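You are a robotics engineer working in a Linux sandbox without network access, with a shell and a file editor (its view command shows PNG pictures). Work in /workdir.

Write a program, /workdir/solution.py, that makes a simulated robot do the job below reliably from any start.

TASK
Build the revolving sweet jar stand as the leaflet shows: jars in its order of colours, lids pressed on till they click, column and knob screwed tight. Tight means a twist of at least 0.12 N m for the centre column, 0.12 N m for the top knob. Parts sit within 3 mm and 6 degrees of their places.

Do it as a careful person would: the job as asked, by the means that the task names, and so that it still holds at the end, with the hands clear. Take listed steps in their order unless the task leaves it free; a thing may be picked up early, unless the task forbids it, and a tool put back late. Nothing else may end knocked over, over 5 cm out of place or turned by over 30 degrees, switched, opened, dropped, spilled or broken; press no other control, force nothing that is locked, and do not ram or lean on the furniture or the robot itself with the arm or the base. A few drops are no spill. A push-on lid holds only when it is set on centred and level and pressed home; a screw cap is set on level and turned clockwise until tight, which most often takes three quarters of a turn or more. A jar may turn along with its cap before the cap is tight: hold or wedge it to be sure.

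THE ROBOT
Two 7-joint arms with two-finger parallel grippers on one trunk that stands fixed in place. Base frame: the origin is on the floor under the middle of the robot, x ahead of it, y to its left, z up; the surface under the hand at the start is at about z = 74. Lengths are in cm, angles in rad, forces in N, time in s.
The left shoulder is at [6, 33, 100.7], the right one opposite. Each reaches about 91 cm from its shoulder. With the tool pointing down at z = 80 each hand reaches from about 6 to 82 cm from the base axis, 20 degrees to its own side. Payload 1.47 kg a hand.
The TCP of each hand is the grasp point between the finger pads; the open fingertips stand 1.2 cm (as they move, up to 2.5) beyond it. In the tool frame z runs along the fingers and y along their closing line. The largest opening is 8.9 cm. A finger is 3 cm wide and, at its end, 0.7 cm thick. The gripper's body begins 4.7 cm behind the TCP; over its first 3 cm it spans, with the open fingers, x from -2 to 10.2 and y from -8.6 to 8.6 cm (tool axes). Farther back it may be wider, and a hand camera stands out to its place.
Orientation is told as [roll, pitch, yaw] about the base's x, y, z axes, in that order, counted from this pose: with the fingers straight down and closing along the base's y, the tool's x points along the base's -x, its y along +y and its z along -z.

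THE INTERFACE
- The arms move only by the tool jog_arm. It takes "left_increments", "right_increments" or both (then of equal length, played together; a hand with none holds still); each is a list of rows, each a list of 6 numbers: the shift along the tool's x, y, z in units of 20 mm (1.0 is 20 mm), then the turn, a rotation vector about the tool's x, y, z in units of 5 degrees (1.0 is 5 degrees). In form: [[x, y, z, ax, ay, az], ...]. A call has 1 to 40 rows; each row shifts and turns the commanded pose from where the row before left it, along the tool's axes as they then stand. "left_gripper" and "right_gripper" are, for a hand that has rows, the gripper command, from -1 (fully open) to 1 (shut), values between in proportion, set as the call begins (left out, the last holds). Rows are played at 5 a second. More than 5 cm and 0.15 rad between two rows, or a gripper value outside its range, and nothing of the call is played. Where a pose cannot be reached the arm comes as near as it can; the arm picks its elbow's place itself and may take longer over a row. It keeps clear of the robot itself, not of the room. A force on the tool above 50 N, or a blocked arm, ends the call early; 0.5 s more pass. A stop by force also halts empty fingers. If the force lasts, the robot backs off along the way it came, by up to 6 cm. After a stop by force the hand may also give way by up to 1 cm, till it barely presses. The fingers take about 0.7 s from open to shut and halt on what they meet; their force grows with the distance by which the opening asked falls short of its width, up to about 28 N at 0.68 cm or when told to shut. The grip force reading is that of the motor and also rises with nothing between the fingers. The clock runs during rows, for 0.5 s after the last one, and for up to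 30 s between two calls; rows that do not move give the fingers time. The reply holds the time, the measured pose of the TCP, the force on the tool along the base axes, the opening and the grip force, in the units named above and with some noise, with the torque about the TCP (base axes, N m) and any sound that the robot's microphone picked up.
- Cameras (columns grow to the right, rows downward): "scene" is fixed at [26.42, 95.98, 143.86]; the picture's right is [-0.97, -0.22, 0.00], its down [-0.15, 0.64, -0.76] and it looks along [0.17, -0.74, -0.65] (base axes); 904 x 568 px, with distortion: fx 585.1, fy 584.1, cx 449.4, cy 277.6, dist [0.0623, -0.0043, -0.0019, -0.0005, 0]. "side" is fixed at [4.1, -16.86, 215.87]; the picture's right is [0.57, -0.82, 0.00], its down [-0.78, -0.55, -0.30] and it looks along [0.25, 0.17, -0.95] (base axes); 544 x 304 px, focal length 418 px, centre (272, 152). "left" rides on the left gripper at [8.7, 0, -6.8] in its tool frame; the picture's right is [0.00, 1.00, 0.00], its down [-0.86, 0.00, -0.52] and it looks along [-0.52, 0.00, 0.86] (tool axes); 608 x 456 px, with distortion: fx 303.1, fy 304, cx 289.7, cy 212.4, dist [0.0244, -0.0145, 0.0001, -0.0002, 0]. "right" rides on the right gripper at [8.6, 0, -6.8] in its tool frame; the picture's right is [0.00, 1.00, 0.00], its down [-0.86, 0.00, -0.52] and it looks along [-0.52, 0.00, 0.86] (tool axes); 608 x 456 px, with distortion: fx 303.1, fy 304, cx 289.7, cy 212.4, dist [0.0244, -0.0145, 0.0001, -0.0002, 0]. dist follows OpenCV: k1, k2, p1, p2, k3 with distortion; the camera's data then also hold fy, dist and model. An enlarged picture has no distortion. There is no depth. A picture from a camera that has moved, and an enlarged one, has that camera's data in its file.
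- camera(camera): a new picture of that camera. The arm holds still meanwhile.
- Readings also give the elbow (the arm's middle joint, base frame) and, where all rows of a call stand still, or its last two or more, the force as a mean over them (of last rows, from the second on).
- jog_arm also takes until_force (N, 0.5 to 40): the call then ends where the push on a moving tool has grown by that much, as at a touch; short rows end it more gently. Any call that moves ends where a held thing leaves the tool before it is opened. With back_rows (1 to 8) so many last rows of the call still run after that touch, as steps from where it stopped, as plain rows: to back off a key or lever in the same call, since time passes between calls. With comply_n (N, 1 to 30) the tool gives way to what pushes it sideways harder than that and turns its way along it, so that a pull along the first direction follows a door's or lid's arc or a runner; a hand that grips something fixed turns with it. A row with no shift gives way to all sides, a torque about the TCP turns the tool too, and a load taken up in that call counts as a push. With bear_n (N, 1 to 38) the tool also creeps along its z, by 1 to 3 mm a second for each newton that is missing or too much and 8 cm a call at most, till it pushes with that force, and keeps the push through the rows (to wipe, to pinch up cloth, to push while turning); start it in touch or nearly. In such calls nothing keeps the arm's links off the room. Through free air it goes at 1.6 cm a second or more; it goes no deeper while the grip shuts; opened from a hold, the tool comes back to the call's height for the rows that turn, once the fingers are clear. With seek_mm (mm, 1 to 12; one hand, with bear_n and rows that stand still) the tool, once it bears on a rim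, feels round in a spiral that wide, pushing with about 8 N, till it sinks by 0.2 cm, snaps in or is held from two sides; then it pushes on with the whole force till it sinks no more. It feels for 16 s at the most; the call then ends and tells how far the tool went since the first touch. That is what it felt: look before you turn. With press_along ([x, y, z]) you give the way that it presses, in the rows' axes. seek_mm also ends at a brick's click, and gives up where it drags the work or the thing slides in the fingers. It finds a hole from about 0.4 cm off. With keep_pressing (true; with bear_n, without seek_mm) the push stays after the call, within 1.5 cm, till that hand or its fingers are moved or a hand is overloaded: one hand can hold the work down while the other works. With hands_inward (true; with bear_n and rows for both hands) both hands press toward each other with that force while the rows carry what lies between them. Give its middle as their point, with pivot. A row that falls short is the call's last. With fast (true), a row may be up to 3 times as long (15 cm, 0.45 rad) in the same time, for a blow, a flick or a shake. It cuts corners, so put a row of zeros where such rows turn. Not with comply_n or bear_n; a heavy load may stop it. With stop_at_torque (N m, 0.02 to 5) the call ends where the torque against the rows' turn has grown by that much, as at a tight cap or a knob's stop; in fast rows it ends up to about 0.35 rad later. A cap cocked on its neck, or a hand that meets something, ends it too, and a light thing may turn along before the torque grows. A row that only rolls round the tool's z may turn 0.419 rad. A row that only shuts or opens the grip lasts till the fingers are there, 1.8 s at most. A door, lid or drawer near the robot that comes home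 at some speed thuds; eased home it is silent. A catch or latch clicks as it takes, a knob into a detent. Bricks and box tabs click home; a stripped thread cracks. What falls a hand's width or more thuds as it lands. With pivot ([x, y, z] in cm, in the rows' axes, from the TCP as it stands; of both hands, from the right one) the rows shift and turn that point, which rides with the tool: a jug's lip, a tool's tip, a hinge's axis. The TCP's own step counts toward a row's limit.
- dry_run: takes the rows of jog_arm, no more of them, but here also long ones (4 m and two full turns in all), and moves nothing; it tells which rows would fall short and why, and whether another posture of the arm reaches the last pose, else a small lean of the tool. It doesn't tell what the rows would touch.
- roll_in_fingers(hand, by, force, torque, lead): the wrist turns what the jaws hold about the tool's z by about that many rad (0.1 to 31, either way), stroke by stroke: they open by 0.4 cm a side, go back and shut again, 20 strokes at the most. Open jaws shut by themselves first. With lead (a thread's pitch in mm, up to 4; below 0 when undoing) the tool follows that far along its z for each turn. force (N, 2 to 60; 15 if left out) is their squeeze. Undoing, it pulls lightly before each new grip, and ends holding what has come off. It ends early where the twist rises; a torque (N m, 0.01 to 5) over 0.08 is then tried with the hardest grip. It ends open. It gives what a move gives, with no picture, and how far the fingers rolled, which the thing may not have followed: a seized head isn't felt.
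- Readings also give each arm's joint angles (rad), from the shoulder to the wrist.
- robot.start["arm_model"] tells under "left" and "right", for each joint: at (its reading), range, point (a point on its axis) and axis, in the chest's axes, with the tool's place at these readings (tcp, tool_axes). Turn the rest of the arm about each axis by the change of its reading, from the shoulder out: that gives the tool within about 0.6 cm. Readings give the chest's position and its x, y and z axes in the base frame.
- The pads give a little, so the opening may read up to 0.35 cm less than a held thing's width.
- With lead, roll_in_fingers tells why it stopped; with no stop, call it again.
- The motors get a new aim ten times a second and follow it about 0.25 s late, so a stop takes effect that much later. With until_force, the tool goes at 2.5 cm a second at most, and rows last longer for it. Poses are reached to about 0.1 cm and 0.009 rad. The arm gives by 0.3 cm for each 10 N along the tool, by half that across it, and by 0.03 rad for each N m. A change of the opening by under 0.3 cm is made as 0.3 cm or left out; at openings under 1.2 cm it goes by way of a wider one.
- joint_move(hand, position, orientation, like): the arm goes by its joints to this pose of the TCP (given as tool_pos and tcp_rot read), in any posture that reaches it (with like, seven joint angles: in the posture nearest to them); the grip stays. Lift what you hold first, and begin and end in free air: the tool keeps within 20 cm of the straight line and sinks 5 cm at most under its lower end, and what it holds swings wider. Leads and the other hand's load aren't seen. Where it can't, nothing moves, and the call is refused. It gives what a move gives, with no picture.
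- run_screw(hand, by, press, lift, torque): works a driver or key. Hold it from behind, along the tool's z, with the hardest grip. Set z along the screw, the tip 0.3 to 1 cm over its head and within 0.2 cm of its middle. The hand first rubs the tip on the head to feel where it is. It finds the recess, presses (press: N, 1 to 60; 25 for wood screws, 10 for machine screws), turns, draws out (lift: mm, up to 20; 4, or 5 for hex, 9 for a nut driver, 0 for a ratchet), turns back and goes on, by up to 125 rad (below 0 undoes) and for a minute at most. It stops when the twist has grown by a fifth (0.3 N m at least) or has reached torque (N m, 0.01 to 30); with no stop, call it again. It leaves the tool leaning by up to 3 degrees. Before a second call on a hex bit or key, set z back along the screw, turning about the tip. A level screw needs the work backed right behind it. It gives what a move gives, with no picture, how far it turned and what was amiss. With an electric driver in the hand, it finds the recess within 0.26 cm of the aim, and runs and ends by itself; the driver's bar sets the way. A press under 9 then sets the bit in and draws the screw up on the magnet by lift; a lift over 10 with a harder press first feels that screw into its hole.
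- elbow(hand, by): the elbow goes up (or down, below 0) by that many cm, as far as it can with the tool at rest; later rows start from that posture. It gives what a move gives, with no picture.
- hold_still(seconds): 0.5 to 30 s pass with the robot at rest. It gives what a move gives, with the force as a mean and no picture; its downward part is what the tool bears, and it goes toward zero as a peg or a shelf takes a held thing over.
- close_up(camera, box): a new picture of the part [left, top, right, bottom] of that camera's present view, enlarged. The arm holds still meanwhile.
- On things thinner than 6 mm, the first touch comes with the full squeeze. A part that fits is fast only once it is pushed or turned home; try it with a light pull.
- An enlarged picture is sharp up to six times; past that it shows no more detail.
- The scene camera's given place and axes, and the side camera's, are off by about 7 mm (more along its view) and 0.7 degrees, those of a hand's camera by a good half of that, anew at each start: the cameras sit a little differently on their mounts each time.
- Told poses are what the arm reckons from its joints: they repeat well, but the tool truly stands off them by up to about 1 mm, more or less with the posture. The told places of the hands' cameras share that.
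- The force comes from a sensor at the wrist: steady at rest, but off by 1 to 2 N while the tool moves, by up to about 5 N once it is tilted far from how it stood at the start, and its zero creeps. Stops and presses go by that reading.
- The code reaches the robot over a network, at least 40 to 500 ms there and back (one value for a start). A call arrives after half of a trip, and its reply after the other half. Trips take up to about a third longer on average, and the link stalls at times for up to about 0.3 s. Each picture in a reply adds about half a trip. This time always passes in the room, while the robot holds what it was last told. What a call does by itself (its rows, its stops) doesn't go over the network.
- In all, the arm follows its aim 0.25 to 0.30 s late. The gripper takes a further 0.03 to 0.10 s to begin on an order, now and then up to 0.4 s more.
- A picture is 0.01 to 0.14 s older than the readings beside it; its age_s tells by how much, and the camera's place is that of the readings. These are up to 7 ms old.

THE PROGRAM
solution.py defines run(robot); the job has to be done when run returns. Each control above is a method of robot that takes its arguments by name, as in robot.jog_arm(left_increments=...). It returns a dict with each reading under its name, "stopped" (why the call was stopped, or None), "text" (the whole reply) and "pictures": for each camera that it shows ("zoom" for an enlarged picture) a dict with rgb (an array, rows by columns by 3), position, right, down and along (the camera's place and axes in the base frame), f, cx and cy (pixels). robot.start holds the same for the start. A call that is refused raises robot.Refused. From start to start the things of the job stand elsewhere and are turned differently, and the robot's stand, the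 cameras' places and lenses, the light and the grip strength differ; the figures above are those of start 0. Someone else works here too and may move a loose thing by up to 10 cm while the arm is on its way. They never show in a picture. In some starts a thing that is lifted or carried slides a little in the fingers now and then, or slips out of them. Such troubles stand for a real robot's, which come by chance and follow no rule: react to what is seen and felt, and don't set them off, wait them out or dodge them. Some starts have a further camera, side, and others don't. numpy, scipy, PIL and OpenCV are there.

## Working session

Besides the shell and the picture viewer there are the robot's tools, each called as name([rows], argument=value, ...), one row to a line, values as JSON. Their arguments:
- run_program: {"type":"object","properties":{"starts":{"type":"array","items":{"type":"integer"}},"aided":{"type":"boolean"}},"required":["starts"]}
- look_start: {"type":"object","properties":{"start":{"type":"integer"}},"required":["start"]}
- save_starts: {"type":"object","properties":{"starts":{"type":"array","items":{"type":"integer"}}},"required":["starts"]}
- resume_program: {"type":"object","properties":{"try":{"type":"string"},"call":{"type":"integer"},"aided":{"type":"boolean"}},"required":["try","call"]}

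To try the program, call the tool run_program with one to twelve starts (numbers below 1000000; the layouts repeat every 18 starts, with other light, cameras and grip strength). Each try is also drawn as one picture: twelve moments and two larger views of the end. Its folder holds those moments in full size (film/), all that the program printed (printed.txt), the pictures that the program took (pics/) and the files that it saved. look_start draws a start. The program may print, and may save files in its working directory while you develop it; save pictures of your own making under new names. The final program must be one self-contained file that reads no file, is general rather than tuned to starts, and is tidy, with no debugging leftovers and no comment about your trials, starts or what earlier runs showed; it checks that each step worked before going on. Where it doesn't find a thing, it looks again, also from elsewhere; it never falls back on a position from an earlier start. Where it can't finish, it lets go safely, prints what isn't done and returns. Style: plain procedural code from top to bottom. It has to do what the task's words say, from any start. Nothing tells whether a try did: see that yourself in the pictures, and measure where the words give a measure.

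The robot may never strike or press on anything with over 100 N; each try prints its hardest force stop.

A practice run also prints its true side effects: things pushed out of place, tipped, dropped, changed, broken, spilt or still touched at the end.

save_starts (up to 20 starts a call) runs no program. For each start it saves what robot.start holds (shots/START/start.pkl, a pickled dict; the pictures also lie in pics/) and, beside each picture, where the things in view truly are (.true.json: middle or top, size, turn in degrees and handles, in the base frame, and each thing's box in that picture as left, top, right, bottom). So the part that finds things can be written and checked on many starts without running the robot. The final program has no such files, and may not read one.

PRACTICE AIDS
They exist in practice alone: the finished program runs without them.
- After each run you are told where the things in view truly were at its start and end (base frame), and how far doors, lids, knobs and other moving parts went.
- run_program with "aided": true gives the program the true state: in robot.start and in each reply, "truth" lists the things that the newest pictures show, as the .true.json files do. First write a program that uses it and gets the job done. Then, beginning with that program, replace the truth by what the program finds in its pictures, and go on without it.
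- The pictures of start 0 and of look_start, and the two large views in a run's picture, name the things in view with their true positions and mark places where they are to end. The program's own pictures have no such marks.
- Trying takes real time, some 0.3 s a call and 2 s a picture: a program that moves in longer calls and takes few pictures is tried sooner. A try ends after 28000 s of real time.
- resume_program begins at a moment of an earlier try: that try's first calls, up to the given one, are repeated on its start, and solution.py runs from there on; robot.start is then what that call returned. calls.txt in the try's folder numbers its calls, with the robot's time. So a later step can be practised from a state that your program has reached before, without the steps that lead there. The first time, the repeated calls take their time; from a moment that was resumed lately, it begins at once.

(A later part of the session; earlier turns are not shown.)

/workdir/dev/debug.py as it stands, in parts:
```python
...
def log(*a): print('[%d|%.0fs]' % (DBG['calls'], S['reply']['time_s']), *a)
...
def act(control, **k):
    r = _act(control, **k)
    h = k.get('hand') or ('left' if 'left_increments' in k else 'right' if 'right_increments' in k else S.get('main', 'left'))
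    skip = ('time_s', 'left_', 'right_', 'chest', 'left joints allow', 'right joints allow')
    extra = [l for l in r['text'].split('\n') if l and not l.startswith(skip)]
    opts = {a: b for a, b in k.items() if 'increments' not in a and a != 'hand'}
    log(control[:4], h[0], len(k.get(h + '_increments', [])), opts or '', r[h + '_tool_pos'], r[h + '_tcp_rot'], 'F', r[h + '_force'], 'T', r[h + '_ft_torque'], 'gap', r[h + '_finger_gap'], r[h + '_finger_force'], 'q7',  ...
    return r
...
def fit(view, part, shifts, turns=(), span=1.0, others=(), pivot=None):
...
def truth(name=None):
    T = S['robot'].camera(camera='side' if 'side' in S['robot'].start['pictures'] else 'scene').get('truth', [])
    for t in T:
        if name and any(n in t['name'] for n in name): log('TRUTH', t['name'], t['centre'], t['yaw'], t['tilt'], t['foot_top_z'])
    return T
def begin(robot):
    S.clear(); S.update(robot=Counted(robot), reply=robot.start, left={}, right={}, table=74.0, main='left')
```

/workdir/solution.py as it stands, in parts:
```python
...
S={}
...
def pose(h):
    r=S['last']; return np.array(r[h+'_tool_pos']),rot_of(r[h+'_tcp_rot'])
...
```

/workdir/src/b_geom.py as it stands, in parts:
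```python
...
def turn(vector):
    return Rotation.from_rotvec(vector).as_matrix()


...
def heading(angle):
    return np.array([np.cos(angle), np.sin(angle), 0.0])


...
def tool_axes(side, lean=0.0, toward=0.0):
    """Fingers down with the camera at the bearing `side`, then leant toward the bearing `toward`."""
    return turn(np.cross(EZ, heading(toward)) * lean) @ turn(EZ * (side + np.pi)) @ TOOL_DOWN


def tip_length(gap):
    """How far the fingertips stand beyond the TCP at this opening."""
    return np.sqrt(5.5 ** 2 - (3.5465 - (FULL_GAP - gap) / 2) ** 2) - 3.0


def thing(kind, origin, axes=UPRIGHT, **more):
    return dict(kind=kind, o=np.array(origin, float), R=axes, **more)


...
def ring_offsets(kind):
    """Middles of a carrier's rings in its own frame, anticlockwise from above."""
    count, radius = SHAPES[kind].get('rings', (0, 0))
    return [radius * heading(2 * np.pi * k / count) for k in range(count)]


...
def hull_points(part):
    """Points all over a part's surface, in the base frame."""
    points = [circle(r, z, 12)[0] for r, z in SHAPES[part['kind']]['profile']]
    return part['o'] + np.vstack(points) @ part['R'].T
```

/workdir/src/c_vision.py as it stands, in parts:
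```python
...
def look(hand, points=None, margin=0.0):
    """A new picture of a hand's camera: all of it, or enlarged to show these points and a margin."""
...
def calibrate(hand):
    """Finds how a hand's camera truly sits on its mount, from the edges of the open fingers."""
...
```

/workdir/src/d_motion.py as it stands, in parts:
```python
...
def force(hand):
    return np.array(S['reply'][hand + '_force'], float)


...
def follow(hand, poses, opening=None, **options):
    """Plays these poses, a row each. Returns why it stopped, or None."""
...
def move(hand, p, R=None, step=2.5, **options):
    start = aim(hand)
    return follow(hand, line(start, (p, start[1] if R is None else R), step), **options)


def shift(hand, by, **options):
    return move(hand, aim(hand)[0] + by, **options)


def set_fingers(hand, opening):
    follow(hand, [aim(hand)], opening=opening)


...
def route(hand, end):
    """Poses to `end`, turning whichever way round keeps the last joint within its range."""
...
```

```bash
cd /workdir && cat > dev/e4.py <<'EOF'

def goto(hand, p, R, opening=None):
    follow(hand, route(hand, (np.array(p, float), R)), opening=opening)
def loc(hand, part, span=1.0, z=False, turns=(), others=()):
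    view = look(hand, hull_points(part), margin=span)
    return fit(view, part, [EX, EY] + ([0.3 * EZ] if z else []), turns, span=span, others=others)
def inhand(hand, part, others=()):
    p, R = pose(hand)
    view = look(hand, hull_points(part), margin=0.5)
    return fit(view, part, [0.3 * R[:, 0], 0.03 * R[:, 1], 0.3 * R[:, 2]], [0.03 * R[:, 1]], span=0.3, others=others)
def grab(hand, part, width, tip_z, R, opening=None):
    p = part['o'] + EZ * (tip_z + tip_length(width))
    move(hand, p + EZ * 2, R, opening=opening)
    move(hand, p, R, step=1.0)
    set_fingers(hand, 0)
    p, R = pose(hand)
    return (part['o'] - p) @ R, R.T @ part['R']
def held(hand, part, rel):
    p, R = pose(hand)
    return dict(part, o=p + R @ rel[0], R=R @ rel[1])

def run(robot):
    begin(robot)
    h = 'left'
    act('hold_still', seconds=0.5)
    log('cal', calibrate(h), S[h]['offset'])
    R = tool_axes(np.pi / 2 + 0.6)
    foot = thing('foot', [46.5, 16.5, 74])
    goto(h, foot['o'] + 15 * EZ, R)
    foot = loc(h, foot, z=True)
    b = thing('bearing', [44.5, 2.7, 74])
    Rb = tool_axes(0.0)
    goto(h, b['o'] + 15 * EZ, Rb)
    move(h, b['o'] + 7 * EZ, opening=5.0)
    b1 = loc(h, b, z=True)
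    b = loc(h, b)
    rel = grab(h, b, 3.0, 0.15, Rb)
    shift(h, 13 * EZ)
    bb = inhand(h, held(h, b, rel))
    p, Rn = pose(h); rel = ((bb['o'] - p) @ Rn, rel[1]); log('rel', rel[0])
    goto(h, foot['o'] + 13 * EZ, R)
    view = look(h, hull_points(foot), 0.5)
    foot = fit(view, foot, [EX, EY, .3 * EZ], span=.5, others=[held(h, b, rel)])
    def tcp_for(o): return o - R @ rel[0]
    move(h, tcp_for(foot['o'] + 8.0 * EZ), R)
    look(h, hull_points(held(h, b, rel)), 2)
    move(h, tcp_for(foot['o'] + 6.0 * EZ), step=0.2, until_force=4)
    move(h, tcp_for(foot['o'] + 2.3 * EZ), step=0.4, until_force=4)
    set_fingers(h, 4.5)
    shift(h, 8 * EZ)
    loc(h, dict(b, o=foot['o'] + 2.4 * EZ), z=True, others=[foot])
    truth(['foot', 'bearing'])
    # carrier
    c = thing('large carrier', [47.5, 39.1, 74], turn(EZ * np.radians(-96 + 45)))
    goto(h, c['o'] + 16 * EZ, R)
    c = loc(h, c, z=True, turns=[0.1 * EZ])
    rel = grab(h, c, 2.6, 1.35, R, opening=4.5)
    shift(h, 9 * EZ)
    cc = inhand(h, held(h, c, rel))
    p, Rn = pose(h); rel = ((cc['o'] - p) @ Rn, Rn.T @ cc['R']); log('rel', rel[0])
    goto(h, tcp_for(foot['o'] + 8.2 * EZ), R)
    cc = inhand(h, held(h, c, rel))
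    move(h, tcp_for(foot['o'] + 6.0 * EZ), step=0.2, until_force=4)
    move(h, tcp_for(foot['o'] + 3.3 * EZ), step=0.4, until_force=4)
    set_fingers(h, 4.5)
    shift(h, 8 * EZ)
    c = loc(h, dict(c, o=foot['o'] + 3.4 * EZ), z=True, turns=[0.1 * EZ])
    truth(['foot', 'bearing', 'large'])
    # column
    k = thing('column', [58.3, 21.0, 74])
    shift(h, 6 * EZ)
    goto(h, k['o'] + 18 * EZ, R)
    k = loc(h, k, z=True)
    rel = grab(h, k, 3.2, 6.2, R, opening=5.5)
    shift(h, 9 * EZ)
    kk = inhand(h, held(h, k, rel))
    p, Rn = pose(h); rel = ((kk['o'] - p) @ Rn, Rn.T @ kk['R']); log('rel', rel[0])
    goto(h, tcp_for(foot['o'] + 8.2 * EZ), R)
    look(h, hull_points(held(h, k, rel)), 2)
    move(h, tcp_for(foot['o'] + 6.0 * EZ), step=0.15, until_force=4)
    truth(['foot', 'column', 'large'])
EOF
cat src/*.py dev/debug.py dev/e4.py > solution.py
```

```text
(no output)
```

run_program(starts=[0], aided=true)

```text
start 0: the program ran to its end; ended at 69 s after 51 calls; force stops 0; side effects: cj column is still touched; picture: runs/007_start0/film.png
truly, at the start (base frame, cm): jar stand foot middle [46.5, 16.5, 77.8], turned -102.0 degrees; thrust bearing middle [66.9, 23.0, 74.5], turned -74.0 degrees; large jar carrier middle [47.5, 39.1, 75.5], turned -96.0 degrees; red sweet jar middle [50.2, 61.9, 77.1], turned 146.0 degrees; yellow sweet jar middle [42.4, -10.6, 77.1], turned -84.0 degrees; green sweet jar middle [41.3, 55.4, 77.1], turned 166.0 degrees; purple sweet jar middle [30.4, -32.6, 77.1], turned 35.0 degrees; thrust bearing middle [44.5, 2.7, 74.5], turned 79.0 degrees; small jar carrier middle [56.5, -10.9, 75.5], turned 96.0 degrees; orange sweet jar middle [30.7, 37.8, 77.1], turned -112.0 degrees; blue sweet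 jar middle [53.7, -29.5, 77.1], turned -105.0 degrees; white sweet jar middle [30.1, -12.9, 77.1], turned -152.0 degrees; centre column middle [58.3, 21.0, 80.3], turned -90.0 degrees; top knob middle [60.6, 13.3, 75.3], turned -28.0 degrees; jar lid middle [66.2, 32.1, 75.3], turned -67.0 degrees; jar lid middle [32.5, 21.7, 75.3], turned 115.0 degrees
truly, at the end (base frame, cm): jar stand foot middle [46.5, 16.5, 77.8], turned -102.0 degrees; thrust bearing middle [66.9, 23.0, 74.5], turned -74.0 degrees; large jar carrier middle [46.4, 16.5, 78.9], turned -96.0 degrees; red sweet jar middle [50.2, 61.9, 77.1], turned 146.0 degrees; yellow sweet jar middle [42.4, -10.6, 77.1], turned -84.0 degrees; green sweet jar middle [41.3, 55.4, 77.1], turned 166.0 degrees; purple sweet jar middle [30.4, -32.6, 77.1], turned 35.0 degrees; thrust bearing middle [46.4, 16.5, 76.9], turned -158.0 degrees; small jar carrier middle [56.5, -10.9, 75.5], turned 96.0 degrees; orange sweet jar middle [30.7, 37.8, 77.1], turned -112.0 degrees; blue sweet jar middle [53.7, -29.5, 77.1], turned -105.0 degrees; white sweet jar middle [30.1, -12.9, 77.1], turned -152.0 degrees; centre column middle [46.5, 16.5, 87.3], turned -90.0 degrees; top knob middle [60.6, 13.3, 75.3], turned -28.0 degrees; jar lid middle [66.2, 32.1, 75.3], turned -67.0 degrees; jar lid middle [32.5, 21.7, 75.3], turned 115.0 degrees
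52s] jog_ l 1 {'left_gripper': -0.013513513513513375} [46.41, 16.57, 81.37] [0.0, -0.003, -0.965] F [-0.1, -0.3, 0.1] T [0.05, -0.01, -0.01] gap 4.56 0.1 q7 2.442 el 129 
[37|54s] jog_ l 4  [46.37, 16.58, 89.33] [0.0, -0.005, -0.965] F [-0.2, -0.1, -0.2] T [0.01, -0.03, 0.0] gap 4.56 0.1 q7 2.574 el 130 
[38|54s] fit f010_c38_largecarrier o [46.37 16.61 77.45] d [-0.05  0.06  0.05] axis [0. 0. 1.] yaw -51.1 score 0.73
[39|54s] TRUTH jar stand foot [46.5, 16.5, 77.8] -102.0 0 [74.0, 81.6]
[39|54s] TRUTH thrust bearing [66.9, 23.0, 74.5] -74.0 0 [74.0, 75.0]
[39|54s] TRUTH large jar carrier [46.5, 16.5, 78.9] -96.0 0 [77.4, 80.4]
[39|54s] TRUTH thrust bearing [46.4, 16.5, 76.9] -158.0 0 [76.4, 77.4]
[40|56s] jog_ l 3  [46.42, 16.61, 95.34] [0.0, -0.005, -0.965] F [0.0, 0.0, -0.3] T [0.01, 0.01, 0.0] gap 4.56 0.0 q7 2.618 el 130 
[41|57s] jog_ l 5  [58.33, 20.97, 91.91] [-0.002, -0.002, -0.972] F [-0.4, -0.2, -0.6] T [0.04, -0.05, 0.0] gap 4.56 0.1 q7 2.231 el 127 
[42|57s] fit f011_c42_column o [58.24 21.06 74.08] d [-0.06  0.06  0.08] axis [0. 0. 1.] yaw 0.0 score 0.77
[43|59s] jog_ l 3 {'left_gripper': -0.23873873873873852} [58.27, 21.07, 84.79] [0.0, -0.002, -0.972] F [0.1, -0.2, 0.0] T [0.03, 0.02, 0.01] gap 5.56 0.1 q7 2.173 el 126 
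[44|60s] jog_ l 2  [58.27, 21.09, 82.85] [0.0, -0.002, -0.972] F [-0.6, 0.0, 0.2] T [0.0, -0.09, 0.0] gap 5.56 0.1 q7 2.154 el 125 
[45|62s] jog_ l 1 {'left_gripper': 1.0} [58.26, 21.07, 82.84] [0.002, 0.002, -0.972] F [0.1, -0.2, -0.1] T [0.02, -0.06, 0.0] gap 3.16 27.7 q7 2.157 el 125 
[46|63s] jog_ l 4  [58.27, 21.04, 91.87] [0.0, 0.002, -0.972] F [0.1, 0.2, -0.5] T [-0.03, 0.02, 0.0] gap 3.16 28.4 q7 2.238 el 127 
[47|63s] fit f012_c47_column o [58.27 21.   82.98] d [ 0.03 -0.02 -0.13] axis [ 0.01 -0.01  1.  ] yaw 0.0 score 0.60
[47|63s] rel [-0.05 -0.02  8.89]
[48|66s] jog_ l 5  [46.41, 16.63, 91.08] [-0.003, 0.005, -0.974] F [-0.3, -0.1, -1.0] T [0.01, -0.05, 0.0] gap 3.16 27.8 q7 2.578 el 130 
[50|68s] jog_ l 15 {'until_force': 4} [46.39, 16.59, 89.77] [-0.003, 0.005, -0.972] F [-0.4, 0.1, 0.3] T [0.03, -0.01, 0.01] gap 3.16 28.1 q7 2.567 el 130 ["stopped in row 10 (left hand): the force on the tool changed by as much as was asked; the commanded pose now lies on the row's line, as far along as the tool got"]
[51|68s] TRUTH jar stand foot [46.5, 16.5, 77.8] -102.0 0 [74.0, 81.6]
[51|68s] TRUTH large jar carrier [46.4, 16.5, 78.9] -96.0 0 [77.4, 80.4]
[51|68s] TRUTH centre column [46.5, 16.5, 87.3] -90.0 0 [80.9, 93.6]
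```

```bash
cd /workdir && cut -c1-230 runs/007_start0/printed.txt | head -50; cat > dev/sheet.py <<'EOF'
import sys, glob, cv2, numpy as np
out, cols, w = sys.argv[1], int(sys.argv[2]), int(sys.argv[3])
fs = [f for a in sys.argv[4:] for f in sorted(glob.glob(a))]
ims = []
for f in fs:
    im = cv2.imread(f); h = int(w * .75)
    s = min(w / im.shape[1], h / im.shape[0]); im = cv2.resize(im, None, fx=s, fy=s, interpolation=cv2.INTER_AREA)
    t = np.zeros((h, w, 3), np.uint8); t[:im.shape[0], :im.shape[1]] = im[:h, :w]
    cv2.putText(t, f.split('/')[-1][:40], (3, h - 5), 0, .4, (0, 255, 255), 1); ims.append(t)
while len(ims) % cols: ims.append(np.zeros_like(ims[0]))
cv2.imwrite(out, np.vstack([np.hstack(ims[i:i + cols]) for i in range(0, len(ims), cols)]))
print(len(fs))
EOF
python3 dev/sheet.py v/s.jpg 4 456 'runs/007_start0/f0*.jpg'
```

```text
[1|1s] hold l 0 {'seconds': 0.5} [47.72, 23.96, 100.04] [0.002, 0.0, 0.0] F [0.2, -0.1, -0.1] T [0.01, 0.02, 0.0] gap 8.88 0.1 q7 -2.532 el 127 
[3|1s] cal 0.7115384615384616 [ 0.46  0.29 -0.43  0.01  0.01 -0.  ]
[4|10s] jog_ l 38  [46.47, 16.49, 89.02] [-0.002, 0.004, -0.967] F [0.2, 0.0, 0.4] T [0.0, 0.04, -0.01] gap 8.88 0.1 q7 2.569 el 130 
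[5|10s] fit f001_c5_foot o [46.42 16.59 73.98] d [-0.08  0.09 -0.02] axis [0. 0. 1.] yaw 0.0 score 0.92
[6|14s] jog_ l 16  [44.5, 2.73, 89.06] [0.005, 0.002, 3.138] F [-0.5, 0.4, -0.3] T [-0.07, -0.08, 0.0] gap 8.88 0.0 q7 0.62 el 129 
[7|16s] jog_ l 4 {'left_gripper': -0.12612612612612595} [44.5, 2.72, 81.07] [0.005, 0.002, 3.138] F [-0.4, -0.2, 0.5] T [0.02, -0.06, -0.01] gap 5.0 0.3 q7 0.555 el 127 
[8|16s] fit f002_c8_bearing o [44.39  2.73 73.98] d [-0.11  0.03 -0.02] axis [0. 0. 1.] yaw 0.0 score 0.84
[9|16s] fit f003_c9_bearing o [44.41  2.72 74.  ] d [-0.09  0.02  0.  ] axis [0. 0. 1.] yaw 0.0 score 0.83
[10|17s] jog_ l 1  [44.43, 2.67, 78.56] [-0.003, -0.001, -3.136] F [0.1, -0.4, -0.2] T [0.05, 0.02, -0.01] gap 5.0 0.1 q7 0.553 el 126 
[11|18s] jog_ l 2  [44.39, 2.74, 76.67] [-0.005, -0.002, 3.138] F [-0.2, -0.2, 0.2] T [0.04, -0.03, -0.01] gap 5.0 0.1 q7 0.531 el 126 
[12|19s] jog_ l 1 {'left_gripper': 1.0} [44.35, 2.71, 76.63] [-0.005, -0.002, 3.138] F [-0.2, -0.3, 0.2] T [0.02, -0.04, -0.01] gap 2.93 27.9 q7 0.531 el 126 
[13|21s] jog_ l 6  [44.36, 2.74, 89.61] [-0.007, -0.004, 3.138] F [-0.3, 0.0, -0.2] T [-0.01, -0.04, -0.01] gap 2.93 27.9 q7 0.625 el 129 
[14|21s] fit f004_c14_bearing o [44.28  2.73 86.85] d [-0.14 -0.02 -0.13] axis [ 0.02 -0.    1.  ] yaw 0.0 score 0.59
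[14|21s] rel [-0.07  0.03  2.76]
[15|25s] jog_ l 16  [46.41, 16.6, 86.97] [0.0, -0.004, -0.969] F [-0.5, 0.0, -0.2] T [0.0, -0.08, -0.01] gap 2.93 28.1 q7 2.545 el 130 
[16|25s] fit f005_c16_foot o [46.42 16.55 73.99] d [ 0.   -0.04  0.01] axis [0. 0. 1.] yaw 0.0 score 0.92
[17|26s] jog_ l 1  [46.34, 16.59, 84.75] [0.002, -0.003, -0.97] F [0.0, 0.0, -0.2] T [0.0, 0.0, -0.01] gap 2.93 27.9 q7 2.519 el 130 
[19|29s] jog_ l 10 {'until_force': 4} [46.42, 16.52, 82.79] [0.002, -0.005, -0.972] F [1.0, -1.7, -0.7] T [0.04, -0.07, 0.0] gap 2.93 28.1 q7 2.475 el 129 
[20|32s] jog_ l 10 {'until_force': 4} [46.39, 16.5, 79.07] [0.002, -0.005, -0.972] F [1.5, -2.5, 0.3] T [-0.01, -0.03, -0.01] gap 2.93 27.7 q7 2.403 el 128 ["stopped in row 10 (left hand): the force on the tool changed by as much 
[21|33s] jog_ l 1 {'left_gripper': -0.013513513513513375} [46.26, 16.62, 79.09] [0.002, -0.005, -0.972] F [-0.4, -0.4, 0.0] T [0.06, -0.07, -0.01] gap 4.52 0.1 q7 2.405 el 128 
[22|35s] jog_ l 4  [46.26, 16.69, 87.15] [0.002, -0.005, -0.972] F [0.0, -0.3, 0.3] T [0.03, 0.0, -0.01] gap 4.52 0.0 q7 2.545 el 130 
[23|35s] fit f006_c23_bearing o [46.31 16.66 76.48] d [-0.11  0.11  0.08] axis [0. 0. 1.] yaw 0.0 score 0.63
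[24|35s] TRUTH jar stand foot [46.5, 16.5, 77.8] -102.0 0 [74.0, 81.6]
[24|35s] TRUTH thrust bearing [66.9, 23.0, 74.5] -74.0 0 [74.0, 75.0]
[24|35s] TRUTH thrust bearing [46.4, 16.5, 76.9] -158.0 0 [76.4, 77.4]
[25|38s] jog_ l 8  [47.46, 39.05, 89.9] [0.0, -0.007, -0.967] F [-0.4, 0.0, 0.0] T [-0.02, -0.07, 0.0] gap 4.52 0.0 q7 2.103 el 130 
[26|38s] fit f007_c26_largecarrier o [47.35 39.13 74.08] d [-0.15  0.03  0.08] axis [0. 0. 1.] yaw -51.1 score 0.72
[27|39s] jog_ l 4 {'left_gripper': -0.013513513513513375} [47.28, 39.22, 79.84] [-0.004, 0.005, -0.967] F [-0.1, -0.3, 0.2] T [0.04, 0.01, 0.0] gap 4.52 0.1 q7 1.847 el 129 
[28|40s] jog_ l 2  [47.4, 39.11, 77.9] [0.004, 0.004, -0.976] F [-0.3, 0.3, -0.5] T [-0.03, -0.03, 0.0] gap 4.52 0.0 q7 1.775 el 128 
[29|41s] jog_ l 1 {'left_gripper': 1.0} [47.4, 39.08, 77.99] [0.004, 0.003, -0.977] F [0.0, 0.2, 0.3] T [-0.18, 0.19, -0.01] gap 2.6 27.4 q7 1.777 el 128 
[30|43s] jog_ l 4  [47.31, 39.17, 86.97] [0.004, 0.003, -0.977] F [-0.2, -0.8, -3.4] T [0.11, -0.02, 0.0] gap 2.6 27.9 q7 2.065 el 130 
[31|43s] fit f008_c31_largecarrier o [47.32 39.2  83.04] d [ 0.05 -0.02 -0.02] axis [-0.01  0.01  1.  ] yaw -51.1 score 0.72
[31|43s] rel [0.01 0.01 3.93]
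[32|46s] jog_ l 8  [46.56, 16.41, 86.17] [0.0, -0.005, -0.972] F [-0.3, -0.3, -3.1] T [0.04, -0.04, 0.0] gap 2.6 28.1 q7 2.525 el 130 
[33|46s] fit f009_c33_largecarrier o [46.55 16.45 82.23] d [-0.02  0.04 -0.01] axis [-0.01  0.02  1.  ] yaw -50.8 score 0.71
[34|49s] jog_ l 12 {'until_force': 4} [46.41, 16.64, 83.93] [0.0, -0.005, -0.963] F [-0.1, -1.0, -2.8] T [-0.01, -0.09, 0.0] gap 2.6 27.6 q7 2.503 el 129 
[35|51s] jog_ l 7 {'until_force': 4} [46.39, 16.57, 81.36] [0.0, -0.003, -0.965] F [-0.5, -0.6, -2.5] T [0.09, -0.05, 0.0] gap 2.6 27.9 q7 2.442 el 129 ["stopped in row 7 (left hand): the force on the tool changed by as much as wa
[36|52s] jog_ l 1 {'left_gripper': -0.013513513513513375} [46.41, 16.57, 81.37] [0.0, -0.003, -0.965] F [-0.1, -0.3, 0.1] T [0.05, -0.01, -0.01] gap 4.56 0.1 q7 2.442 el 129 
[37|54s] jog_ l 4  [46.37, 16.58, 89.33] [0.0, -0.005, -0.965] F [-0.2, -0.1, -0.2] T [0.01, -0.03, 0.0] gap 4.56 0.1 q7 2.574 el 130 
[38|54s] fit f010_c38_largecarrier o [46.37 16.61 77.45] d [-0.05  0.06  0.05] axis [0. 0. 1.] yaw -51.1 score 0.73
[39|54s] TRUTH jar stand foot [46.5, 16.5, 77.8] -102.0 0 [74.0, 81.6]
[39|54s] TRUTH thrust bearing [66.9, 23.0, 74.5] -74.0 0 [74.0, 75.0]
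[39|54s] TRUTH large jar carrier [46.5, 16.5, 78.9] -96.0 0 [77.4, 80.4]
[39|54s] TRUTH thrust bearing [46.4, 16.5, 76.9] -158.0 0 [76.4, 77.4]
[40|56s] jog_ l 3  [46.42, 16.61, 95.34] [0.0, -0.005, -0.965] F [0.0, 0.0, -0.3] T [0.01, 0.01, 0.0] gap 4.56 0.0 q7 2.618 el 130 
[41|57s] jog_ l 5  [58.33, 20.97, 91.91] [-0.002, -0.002, -0.972] F [-0.4, -0.2, -0.6] T [0.04, -0.05, 0.0] gap 4.56 0.1 q7 2.231 el 127 
[42|57s] fit f011_c42_column o [58.24 21.06 74.08] d [-0.06  0.06  0.08] axis [0. 0. 1.] yaw 0.0 score 0.77
[43|59s] jog_ l 3 {'left_gripper': -0.23873873873873852} [58.27, 21.07, 84.79] [0.0, -0.002, -0.972] F [0.1, -0.2, 0.0] T [0.03, 0.02, 0.01] gap 5.56 0.1 q7 2.173 el 126 
[44|60s] jog_ l 2  [58.27, 21.09, 82.85] [0.0, -0.002, -0.972] F [-0.6, 0.0, 0.2] T [0.0, -0.09, 0.0] gap 5.56 0.1 q7 2.154 el 125 
[45|62s] jog_ l 1 {'left_gripper': 1.0} [58.26, 21.07, 82.84] [0.002, 0.002, -0.972] F [0.1, -0.2, -0.1] T [0.02, -0.06, 0.0] gap 3.16 27.7 q7 2.157 el 125 
12
```

View /workdir/v/s.jpg

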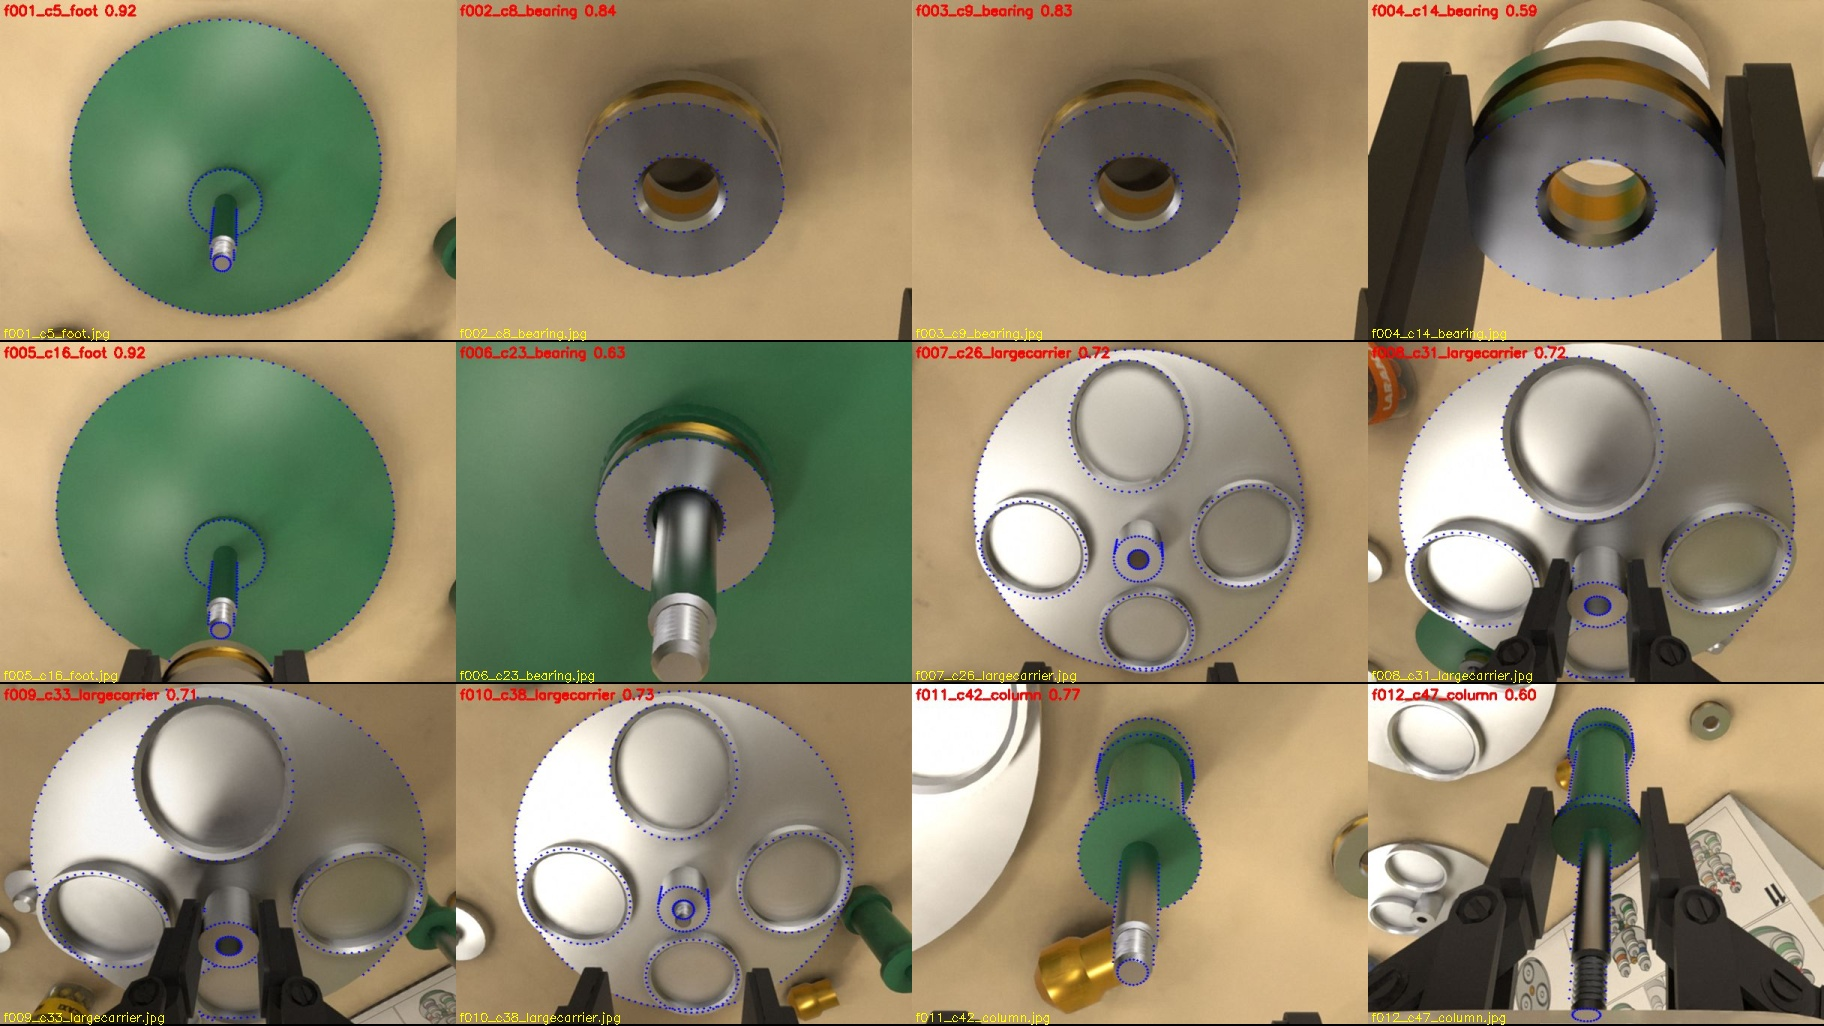

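```bash
cd /workdir && sed -n '1,/^def run/p' dev/e4.py | sed '$d' > dev/ehelp.py && cat > dev/e5.py <<'EOF'
def run(robot):
    begin(robot)
    h = 'left'
    for k in range(4):
        r = act('roll_in_fingers', hand=h, by=9.0, lead=1.25, torque=0.2, force=15)
        print(r['text'] if k == 0 else '')
        truth(['foot', 'column', 'large'])
        robot.camera(camera='left')
EOF
cat src/*.py dev/debug.py dev/ehelp.py dev/e5.py > solution.py
```

```text
(no output)
```

resume_program(try="007_start0", call=50, aided=true)

```text
start 0: the program ran to its end; ended at 167 s after 12 calls; force stops 0; side effects: none; picture: runs/008_start0/film.png
truly, at the start (base frame, cm): jar stand foot middle [46.5, 16.5, 77.8], turned -102.0 degrees; thrust bearing middle [66.9, 23.0, 74.5], turned -74.0 degrees; large jar carrier middle [47.5, 39.1, 75.5], turned -96.0 degrees; red sweet jar middle [50.2, 61.9, 77.1], turned 146.0 degrees; yellow sweet jar middle [42.4, -10.6, 77.1], turned -84.0 degrees; green sweet jar middle [41.3, 55.4, 77.1], turned 166.0 degrees; purple sweet jar middle [30.4, -32.6, 77.1], turned 35.0 degrees; thrust bearing middle [44.5, 2.7, 74.5], turned 79.0 degrees; small jar carrier middle [56.5, -10.9, 75.5], turned 96.0 degrees; orange sweet jar middle [30.7, 37.8, 77.1], turned -112.0 degrees; blue sweet jar middle [53.7, -29.5, 77.1], turned -105.0 degrees; white sweet jar middle [30.1, -12.9, 77.1], turned -152.0 degrees; centre column middle [58.3, 21.0, 80.3], turned -90.0 degrees; top knob middle [60.6, 13.3, 75.3], turned -28.0 degrees; jar lid middle [66.2, 32.1, 75.3], turned -67.0 degrees; jar lid middle [32.5, 21.7, 75.3], turned 115.0 degrees
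truly, at the end (base frame, cm): jar stand foot middle [46.5, 16.5, 77.8], turned -102.0 degrees; thrust bearing middle [66.9, 23.0, 74.5], turned -74.0 degrees; large jar carrier middle [46.4, 16.5, 78.9], turned -96.0 degrees; red sweet jar middle [50.2, 61.9, 77.1], turned 146.0 degrees; yellow sweet jar middle [42.4, -10.6, 77.1], turned -84.0 degrees; green sweet jar middle [41.3, 55.4, 77.1], turned 166.0 degrees; purple sweet jar middle [30.4, -32.6, 77.1], turned 35.0 degrees; thrust bearing middle [46.4, 16.5, 76.9], turned -158.0 degrees; small jar carrier middle [56.5, -10.9, 75.5], turned 96.0 degrees; orange sweet jar middle [30.7, 37.8, 77.1], turned -112.0 degrees; blue sweet jar middle [53.7, -29.5, 77.1], turned -105.0 degrees; white sweet jar middle [30.1, -12.9, 77.1], turned -152.0 degrees; centre column middle [46.5, 16.5, 86.9], turned -88.0 degrees; top knob middle [60.6, 13.3, 75.3], turned -28.0 degrees; jar lid middle [66.2, 32.1, 75.3], turned -67.0 degrees; jar lid middle [32.5, 21.7, 75.3], turned 115.0 degrees
: 9.006', 'strokes: 4']
time_s: 98.6
left_tool_pos: [46.45, 16.52, 89.67]
left_tcp_rot: [-0.013, -0.012, 2.586]
left_force: [0.2, -0.3, 0.1]
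left_mean force: [0.03, -0.1, -0.09]
left_ft_torque: [0.03, 0.03, -0.01]
left_finger_gap: 4.76
left_finger_force: 0.1
left_joint angles: [0.616, -0.014, -0.222, 2.269, -0.021, 0.897, -0.148]
left_elbow: [10.51, 31.2, 130.1]
right_tool_pos: [43.42, -16.04, 106.06]
right_tcp_rot: [-0.002, -0.002, 0.0]
right_force: [0.0, -0.1, -0.1]
right_mean force: [0.02, -0.07, 0.07]
right_ft_torque: [0.03, 0.02, 0.0]
right_finger_gap: 8.88
right_finger_force: 0.1
right_joint angles: [1.487, -0.401, -0.878, 2.005, -0.312, 1.41, -2.44]
right_elbow: [9.31, -41.68, 128.99]
chest position: [-0.02, -0.04, 100.7]
chest axes: [[1.0, 0.0, 0.0], [0.0, 1.0, 0.0], [0.0, 0.0, 1.0]]
fingers rolled: 9.006
strokes: 4
[2|99s] TRUTH jar stand foot [46.5, 16.5, 77.8] -102.0 0 [74.0, 81.6]
[2|99s] TRUTH large jar carrier [46.4, 16.5, 78.9] -96.0 0 [77.4, 80.4]
[2|99s] TRUTH centre column [46.5, 16.5, 87.1] 114.0 0 [80.8, 93.4]
[3|140s] roll l 0 {'by': 9.0, 'lead': 1.25, 'torque': 0.2, 'force': 15} [46.38, 16.5, 89.5] [-0.014, -0.005, 3.014] F [-0.5, -0.4, 0.4] T [0.04, -0.07, -0.01] gap 4.76 0.1 q7 0.276 el 130 ['fingers rolled: 9.006', 'strokes: 5']

[4|140s] TRUTH jar stand foot [46.5, 16.5, 77.8] -102.0 0 [74.0, 81.6]
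[4|140s] TRUTH large jar carrier [46.4, 16.5, 78.9] -96.0 0 [77.4, 80.4]
[4|140s] TRUTH centre column [46.5, 16.5, 86.9] -40.0 0 [80.6, 93.2]
[5|154s] roll l 0 {'by': 9.0, 'lead': 1.25, 'torque': 0.2, 'force': 15} [46.42, 16.5, 89.52] [-0.021, -0.001, -3.014] F [0.0, -0.3, 0.2] T [0.03, 0.0, -0.01] gap 4.76 0.0 q7 0.536 el 130 ['fingers rolled: 0.541', 'strokes: 2', 'stopped: the twist at the wrist rose to the torque asked for']

[6|154s] TRUTH jar stand foot [46.5, 16.5, 77.8] -102.0 0 [74.0, 81.6]
[6|154s] TRUTH large jar carrier [46.4, 16.5, 78.9] -96.0 0 [77.4, 80.4]
[6|154s] TRUTH centre column [46.5, 16.5, 86.9] -85.0 0 [80.6, 93.2]
[7|166s] roll l 0 {'by': 9.0, 'lead': 1.25, 'torque': 0.2, 'force': 15} [46.46, 16.51, 89.55] [-0.02, 0.0, -3.107] F [-0.1, -0.2, -0.1] T [-0.01, -0.01, -0.01] gap 4.76 0.1 q7 0.445 el 130 ['fingers rolled: 0.017', 'strokes: 2', 'stopped: the twist at the wrist rose to the torque asked for']

[8|166s] TRUTH jar stand foot [46.5, 16.5, 77.8] -102.0 0 [74.0, 81.6]
[8|166s] TRUTH large jar carrier [46.4, 16.5, 78.9] -96.0 0 [77.4, 80.4]
[8|166s] TRUTH centre column [46.5, 16.5, 86.9] -88.0 0 [80.6, 93.2]
```

```bash
cd /workdir && cat > dev/e5.py <<'EOF'
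def run(robot):
    begin(robot)
    h = 'left'
    r = act('roll_in_fingers', hand=h, by=28.0, lead=1.25, torque=0.2, force=15)
    print(r['stopped'], [k for k in r if not k.startswith(('left','right'))])
    truth(['column'])
    set_fingers(h, 0)
    def tw(a):
        p, R = aim(h)
        follow(h, [(p, R @ turn(EZ * a))] * 4)
    for k in range(6): tw(-0.02)
    truth(['column'])
    for k in range(14):
        tw(0.05)
        if abs(S['reply']['left_ft_torque'][2]) > 0.6: break
    truth(['column', 'foot'])
    set_fingers(h, 5)
EOF
cat src/*.py dev/debug.py dev/ehelp.py dev/e5.py > solution.py
```

```text
(no output)
```

resume_program(try="007_start0", call=50, aided=true)

```text
start 0: the program ran to its end; ended at 166 s after 21 calls; force stops 0; side effects: none; picture: runs/009_start0/film.png
truly, at the start (base frame, cm): jar stand foot middle [46.5, 16.5, 77.8], turned -102.0 degrees; thrust bearing middle [66.9, 23.0, 74.5], turned -74.0 degrees; large jar carrier middle [47.5, 39.1, 75.5], turned -96.0 degrees; red sweet jar middle [50.2, 61.9, 77.1], turned 146.0 degrees; yellow sweet jar middle [42.4, -10.6, 77.1], turned -84.0 degrees; green sweet jar middle [41.3, 55.4, 77.1], turned 166.0 degrees; purple sweet jar middle [30.4, -32.6, 77.1], turned 35.0 degrees; thrust bearing middle [44.5, 2.7, 74.5], turned 79.0 degrees; small jar carrier middle [56.5, -10.9, 75.5], turned 96.0 degrees; orange sweet jar middle [30.7, 37.8, 77.1], turned -112.0 degrees; blue sweet jar middle [53.7, -29.5, 77.1], turned -105.0 degrees; white sweet jar middle [30.1, -12.9, 77.1], turned -152.0 degrees; centre column middle [58.3, 21.0, 80.3], turned -90.0 degrees; top knob middle [60.6, 13.3, 75.3], turned -28.0 degrees; jar lid middle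 [66.2, 32.1, 75.3], turned -67.0 degrees; jar lid middle [32.5, 21.7, 75.3], turned 115.0 degrees
truly, at the end (base frame, cm): jar stand foot middle [46.5, 16.5, 77.8], turned -102.0 degrees; thrust bearing middle [66.9, 23.0, 74.5], turned -74.0 degrees; large jar carrier middle [46.4, 16.5, 78.9], turned -96.0 degrees; red sweet jar middle [50.2, 61.9, 77.1], turned 146.0 degrees; yellow sweet jar middle [42.4, -10.6, 77.1], turned -84.0 degrees; green sweet jar middle [41.3, 55.4, 77.1], turned 166.0 degrees; purple sweet jar middle [30.4, -32.6, 77.1], turned 35.0 degrees; small jar carrier middle [56.5, -10.9, 75.5], turned 96.0 degrees; orange sweet jar middle [30.7, 37.8, 77.1], turned -112.0 degrees; blue sweet jar middle [53.7, -29.5, 77.1], turned -105.0 degrees; white sweet jar middle [30.1, -12.9, 77.1], turned -152.0 degrees; centre column middle [46.5, 16.5, 86.9], turned -90.0 degrees; top knob middle [60.6, 13.3, 75.3], turned -28.0 degrees; jar lid middle [66.2, 32.1, 75.3], turned -67.0 degrees; jar lid middle [32.5, 21.7, 75.3], turned 115.0 degrees; jar lid middle [32.7, -4.6, 75.3], turned -63.0 degrees
 0.0] gap 3.16 27.9 q7 0.417 el 130 
[4|144s] jog_ l 4  [46.46, 16.54, 89.55] [-0.009, -0.005, -3.107] F [0.0, -0.3, -0.2] T [0.06, -0.01, -0.22] gap 3.16 28.3 q7 0.428 el 130 
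[5|146s] jog_ l 4  [46.46, 16.54, 89.55] [-0.009, -0.005, -3.082] F [0.0, -0.1, -0.3] T [0.03, 0.0, -0.2] gap 3.16 28.2 q7 0.452 el 130 
[6|147s] jog_ l 4  [46.46, 16.54, 89.55] [-0.008, -0.005, -3.061] F [0.1, 0.0, -0.5] T [0.02, 0.0, -0.19] gap 3.16 27.6 q7 0.473 el 130 
[7|148s] jog_ l 4  [46.46, 16.54, 89.55] [-0.009, -0.005, -3.04] F [-0.3, 0.2, -0.3] T [-0.01, -0.05, -0.19] gap 3.16 27.7 q7 0.494 el 130 
[8|150s] jog_ l 4  [46.46, 16.54, 89.55] [-0.009, -0.005, -3.021] F [-0.2, -0.1, -0.3] T [0.03, -0.03, -0.15] gap 3.16 27.7 q7 0.513 el 130 
[9|151s] jog_ l 4  [46.46, 16.54, 89.55] [-0.009, -0.005, -3.0] F [0.0, -0.1, -0.1] T [0.03, 0.0, -0.16] gap 3.16 28.1 q7 0.534 el 130 
[10|151s] TRUTH centre column [46.5, 16.5, 86.9] -78.0 0 [80.6, 93.2]
[11|153s] jog_ l 4  [46.46, 16.54, 89.55] [-0.009, -0.005, -3.04] F [0.0, -0.5, -0.3] T [0.03, 0.02, 0.16] gap 3.16 28.1 q7 0.494 el 130 
[12|154s] jog_ l 4  [46.46, 16.54, 89.55] [-0.008, -0.005, -3.087] F [0.1, -0.6, -0.1] T [0.04, 0.02, 0.18] gap 3.16 27.2 q7 0.447 el 130 
[13|156s] jog_ l 4  [46.46, 16.54, 89.55] [-0.009, -0.005, -3.14] F [0.0, -0.1, 0.1] T [-0.02, 0.01, 0.18] gap 3.16 27.6 q7 0.394 el 130 
[14|157s] jog_ l 4  [46.46, 16.54, 89.55] [-0.009, -0.005, 3.091] F [-0.4, -0.3, 0.2] T [0.01, -0.05, 0.17] gap 3.16 28.0 q7 0.344 el 130 
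[15|159s] jog_ l 4  [46.47, 16.54, 89.55] [-0.009, -0.005, 3.047] F [0.1, -0.3, -0.3] T [-0.02, -0.05, 0.31] gap 3.16 27.6 q7 0.3 el 130 
[16|160s] jog_ l 4  [46.47, 16.54, 89.55] [-0.007, -0.005, 2.993] F [0.1, -0.3, -0.1] T [0.02, 0.01, 0.16] gap 3.16 27.7 q7 0.246 el 130 
[17|162s] jog_ l 4  [46.48, 16.54, 89.55] [-0.007, -0.006, 2.949] F [0.3, -0.5, 0.1] T [0.0, -0.01, 0.33] gap 3.12 27.2 q7 0.202 el 130 
[18|163s] jog_ l 4  [46.49, 16.53, 89.55] [-0.007, -0.005, 2.906] F [-0.1, -1.0, 0.4] T [0.04, -0.04, 0.48] gap 3.12 27.4 q7 0.159 el 130 
[19|165s] jog_ l 4  [46.51, 16.53, 89.55] [-0.005, -0.003, 2.855] F [0.1, -1.3, -0.3] T [0.06, -0.02, 0.63] gap 3.16 28.1 q7 0.106 el 130 
[20|165s] TRUTH jar stand foot [46.5, 16.5, 77.8] -102.0 0 [74.0, 81.6]
[20|165s] TRUTH centre column [46.5, 16.5, 86.9] -90.0 0 [80.6, 93.2]
[21|166s] jog_ l 1 {'left_gripper': -0.12612612612612595} [46.5, 16.53, 89.55] [-0.005, -0.003, 2.836] F [-0.1, -0.1, 0.0] T [0.0, -0.01, -0.01] gap 5.04 0.1 q7 0.089 el 130
```

```bash
cd /workdir && cut -c1-260 runs/009_start0/printed.txt | head -14
```

```text
[1|141s] roll l 0 {'by': 28.0, 'lead': 1.25, 'torque': 0.2, 'force': 15} [46.46, 16.54, 89.54] [-0.009, -0.005, -3.117] F [0.2, -0.3, 0.1] T [0.04, 0.04, -0.01] gap 4.76 0.1 q7 0.417 el 130 ['fingers rolled: 18.71', 'strokes: 8', 'stopped: the twist at the wri
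the twist at the wrist rose to the torque asked for ['stopped', 'text', 'time_s', 'chest position', 'chest axes', 'fingers rolled', 'strokes', 'truth', 'pictures']
[2|141s] TRUTH centre column [46.5, 16.5, 86.9] -84.0 0 [80.6, 93.2]
[3|143s] jog_ l 1 {'left_gripper': 1.0} [46.46, 16.54, 89.55] [-0.009, -0.005, -3.117] F [0.0, 0.0, 0.2] T [0.0, 0.02, 0.0] gap 3.16 27.9 q7 0.417 el 130 
[4|144s] jog_ l 4  [46.46, 16.54, 89.55] [-0.009, -0.005, -3.107] F [0.0, -0.3, -0.2] T [0.06, -0.01, -0.22] gap 3.16 28.3 q7 0.428 el 130 
[5|146s] jog_ l 4  [46.46, 16.54, 89.55] [-0.009, -0.005, -3.082] F [0.0, -0.1, -0.3] T [0.03, 0.0, -0.2] gap 3.16 28.2 q7 0.452 el 130 
[6|147s] jog_ l 4  [46.46, 16.54, 89.55] [-0.008, -0.005, -3.061] F [0.1, 0.0, -0.5] T [0.02, 0.0, -0.19] gap 3.16 27.6 q7 0.473 el 130 
[7|148s] jog_ l 4  [46.46, 16.54, 89.55] [-0.009, -0.005, -3.04] F [-0.3, 0.2, -0.3] T [-0.01, -0.05, -0.19] gap 3.16 27.7 q7 0.494 el 130 
[8|150s] jog_ l 4  [46.46, 16.54, 89.55] [-0.009, -0.005, -3.021] F [-0.2, -0.1, -0.3] T [0.03, -0.03, -0.15] gap 3.16 27.7 q7 0.513 el 130 
[9|151s] jog_ l 4  [46.46, 16.54, 89.55] [-0.009, -0.005, -3.0] F [0.0, -0.1, -0.1] T [0.03, 0.0, -0.16] gap 3.16 28.1 q7 0.534 el 130 
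[10|151s] TRUTH centre column [46.5, 16.5, 86.9] -78.0 0 [80.6, 93.2]
[11|153s] jog_ l 4  [46.46, 16.54, 89.55] [-0.009, -0.005, -3.04] F [0.0, -0.5, -0.3] T [0.03, 0.02, 0.16] gap 3.16 28.1 q7 0.494 el 130 
[12|154s] jog_ l 4  [46.46, 16.54, 89.55] [-0.008, -0.005, -3.087] F [0.1, -0.6, -0.1] T [0.04, 0.02, 0.18] gap 3.16 27.2 q7 0.447 el 130 
[13|156s] jog_ l 4  [46.46, 16.54, 89.55] [-0.009, -0.005, -3.14] F [0.0, -0.1, 0.1] T [-0.02, 0.01, 0.18] gap 3.16 27.6 q7 0.394 el 130 
```

```bash
cd /workdir && cat > dev/e6.py <<'EOF'
def run(robot):
    begin(robot)
    h = 'left'
    shift(h, 12 * EZ, opening=9)
    R0 = tool_axes(0.0)
    goto(h, [58, 40, 100], R0)
    log('cal', calibrate(h), S[h]['offset'])
    c = thing('large carrier', [46.4, 16.55, 77.4], turn(EZ * np.radians(-96 + 45)))
    col = thing('column', [46.4, 16.55, 80.6])
    j = thing('jar', [50.2, 61.9, 74])
    Rj = tool_axes(0.6)
    goto(h, j['o'] + 13 * EZ, Rj)
    loc(h, j, z=True)
    j = loc(h, j)
    rel = grab(h, j, 5.2, 2.6, Rj, opening=7.5)
    shift(h, 10 * EZ)
    jj = inhand(h, held(h, j, rel))
    p, Rn = pose(h); rel = ((jj['o'] - p) @ Rn, Rn.T @ jj['R']); log('rel', rel[0])
    a = np.radians(-96 + 45 + 90)
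    R = tool_axes(a)
    ring = c['o'] + 6.0 * heading(a) + 0.3 * EZ
    def tcp_for(o): return o - R @ rel[0]
    goto(h, tcp_for(ring + 7.5 * EZ), R)
    view = look(h)
    c = fit(view, c, [.3 * EX, .3 * EY], [0.1 * EZ], span=.3, others=[held(h, j, rel), col])
    ring = c['o'] + c['R'] @ ring_offsets(c['kind'])[1] + 0.3 * EZ
    move(h, tcp_for(ring + 1.8 * EZ), R)
    jj = inhand(h, held(h, j, rel))
    move(h, tcp_for(ring - 0.3 * EZ), step=0.2, until_force=4)
    set_fingers(h, 7)
    shift(h, 7 * EZ)
    j = loc(h, thing('jar', ring), z=True)
    truth(['red', 'large'])
    shift(h, 5 * EZ)
    l = thing('lid', [66.2, 32.1, 74])
    goto(h, l['o'] + 20 * EZ, R0)
    move(h, l['o'] + 9 * EZ, opening=5)
    loc(h, l, z=True)
    l = loc(h, l)
    rel = grab(h, l, 1.8, 1.3, R0, opening=4)
    shift(h, 13 * EZ)
    ll = inhand(h, held(h, l, rel))
    p, Rn = pose(h); rel = ((ll['o'] - p) @ Rn, Rn.T @ ll['R']); log('rel', rel[0])
    goto(h, tcp_for(j['o'] + 11 * EZ), R)
    j = loc(h, j, span=.5, others=[held(h, l, rel)])
    move(h, tcp_for(j['o'] + 6.7 * EZ), R)
    ll = inhand(h, held(h, l, rel))
    move(h, tcp_for(j['o'] + 5.0 * EZ), step=0.1, until_force=3)
    truth(['red', 'large', 'lid'])
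    for k in range(14):
        p, Rn = aim(h)
        follow(h, [(p - 0.12 * EZ, Rn)] * 3)
        if force(h)[2] > 36: break
    ll = inhand(h, held(h, l, rel))
    set_fingers(h, 4)
    shift(h, 6 * EZ)
    loc(h, dict(l, o=j['o'] + 5.3 * EZ), z=True)
    truth(['red', 'large', 'lid'])
EOF
cat src/*.py dev/debug.py dev/ehelp.py dev/e6.py > solution.py
```

```text
(no output)
```

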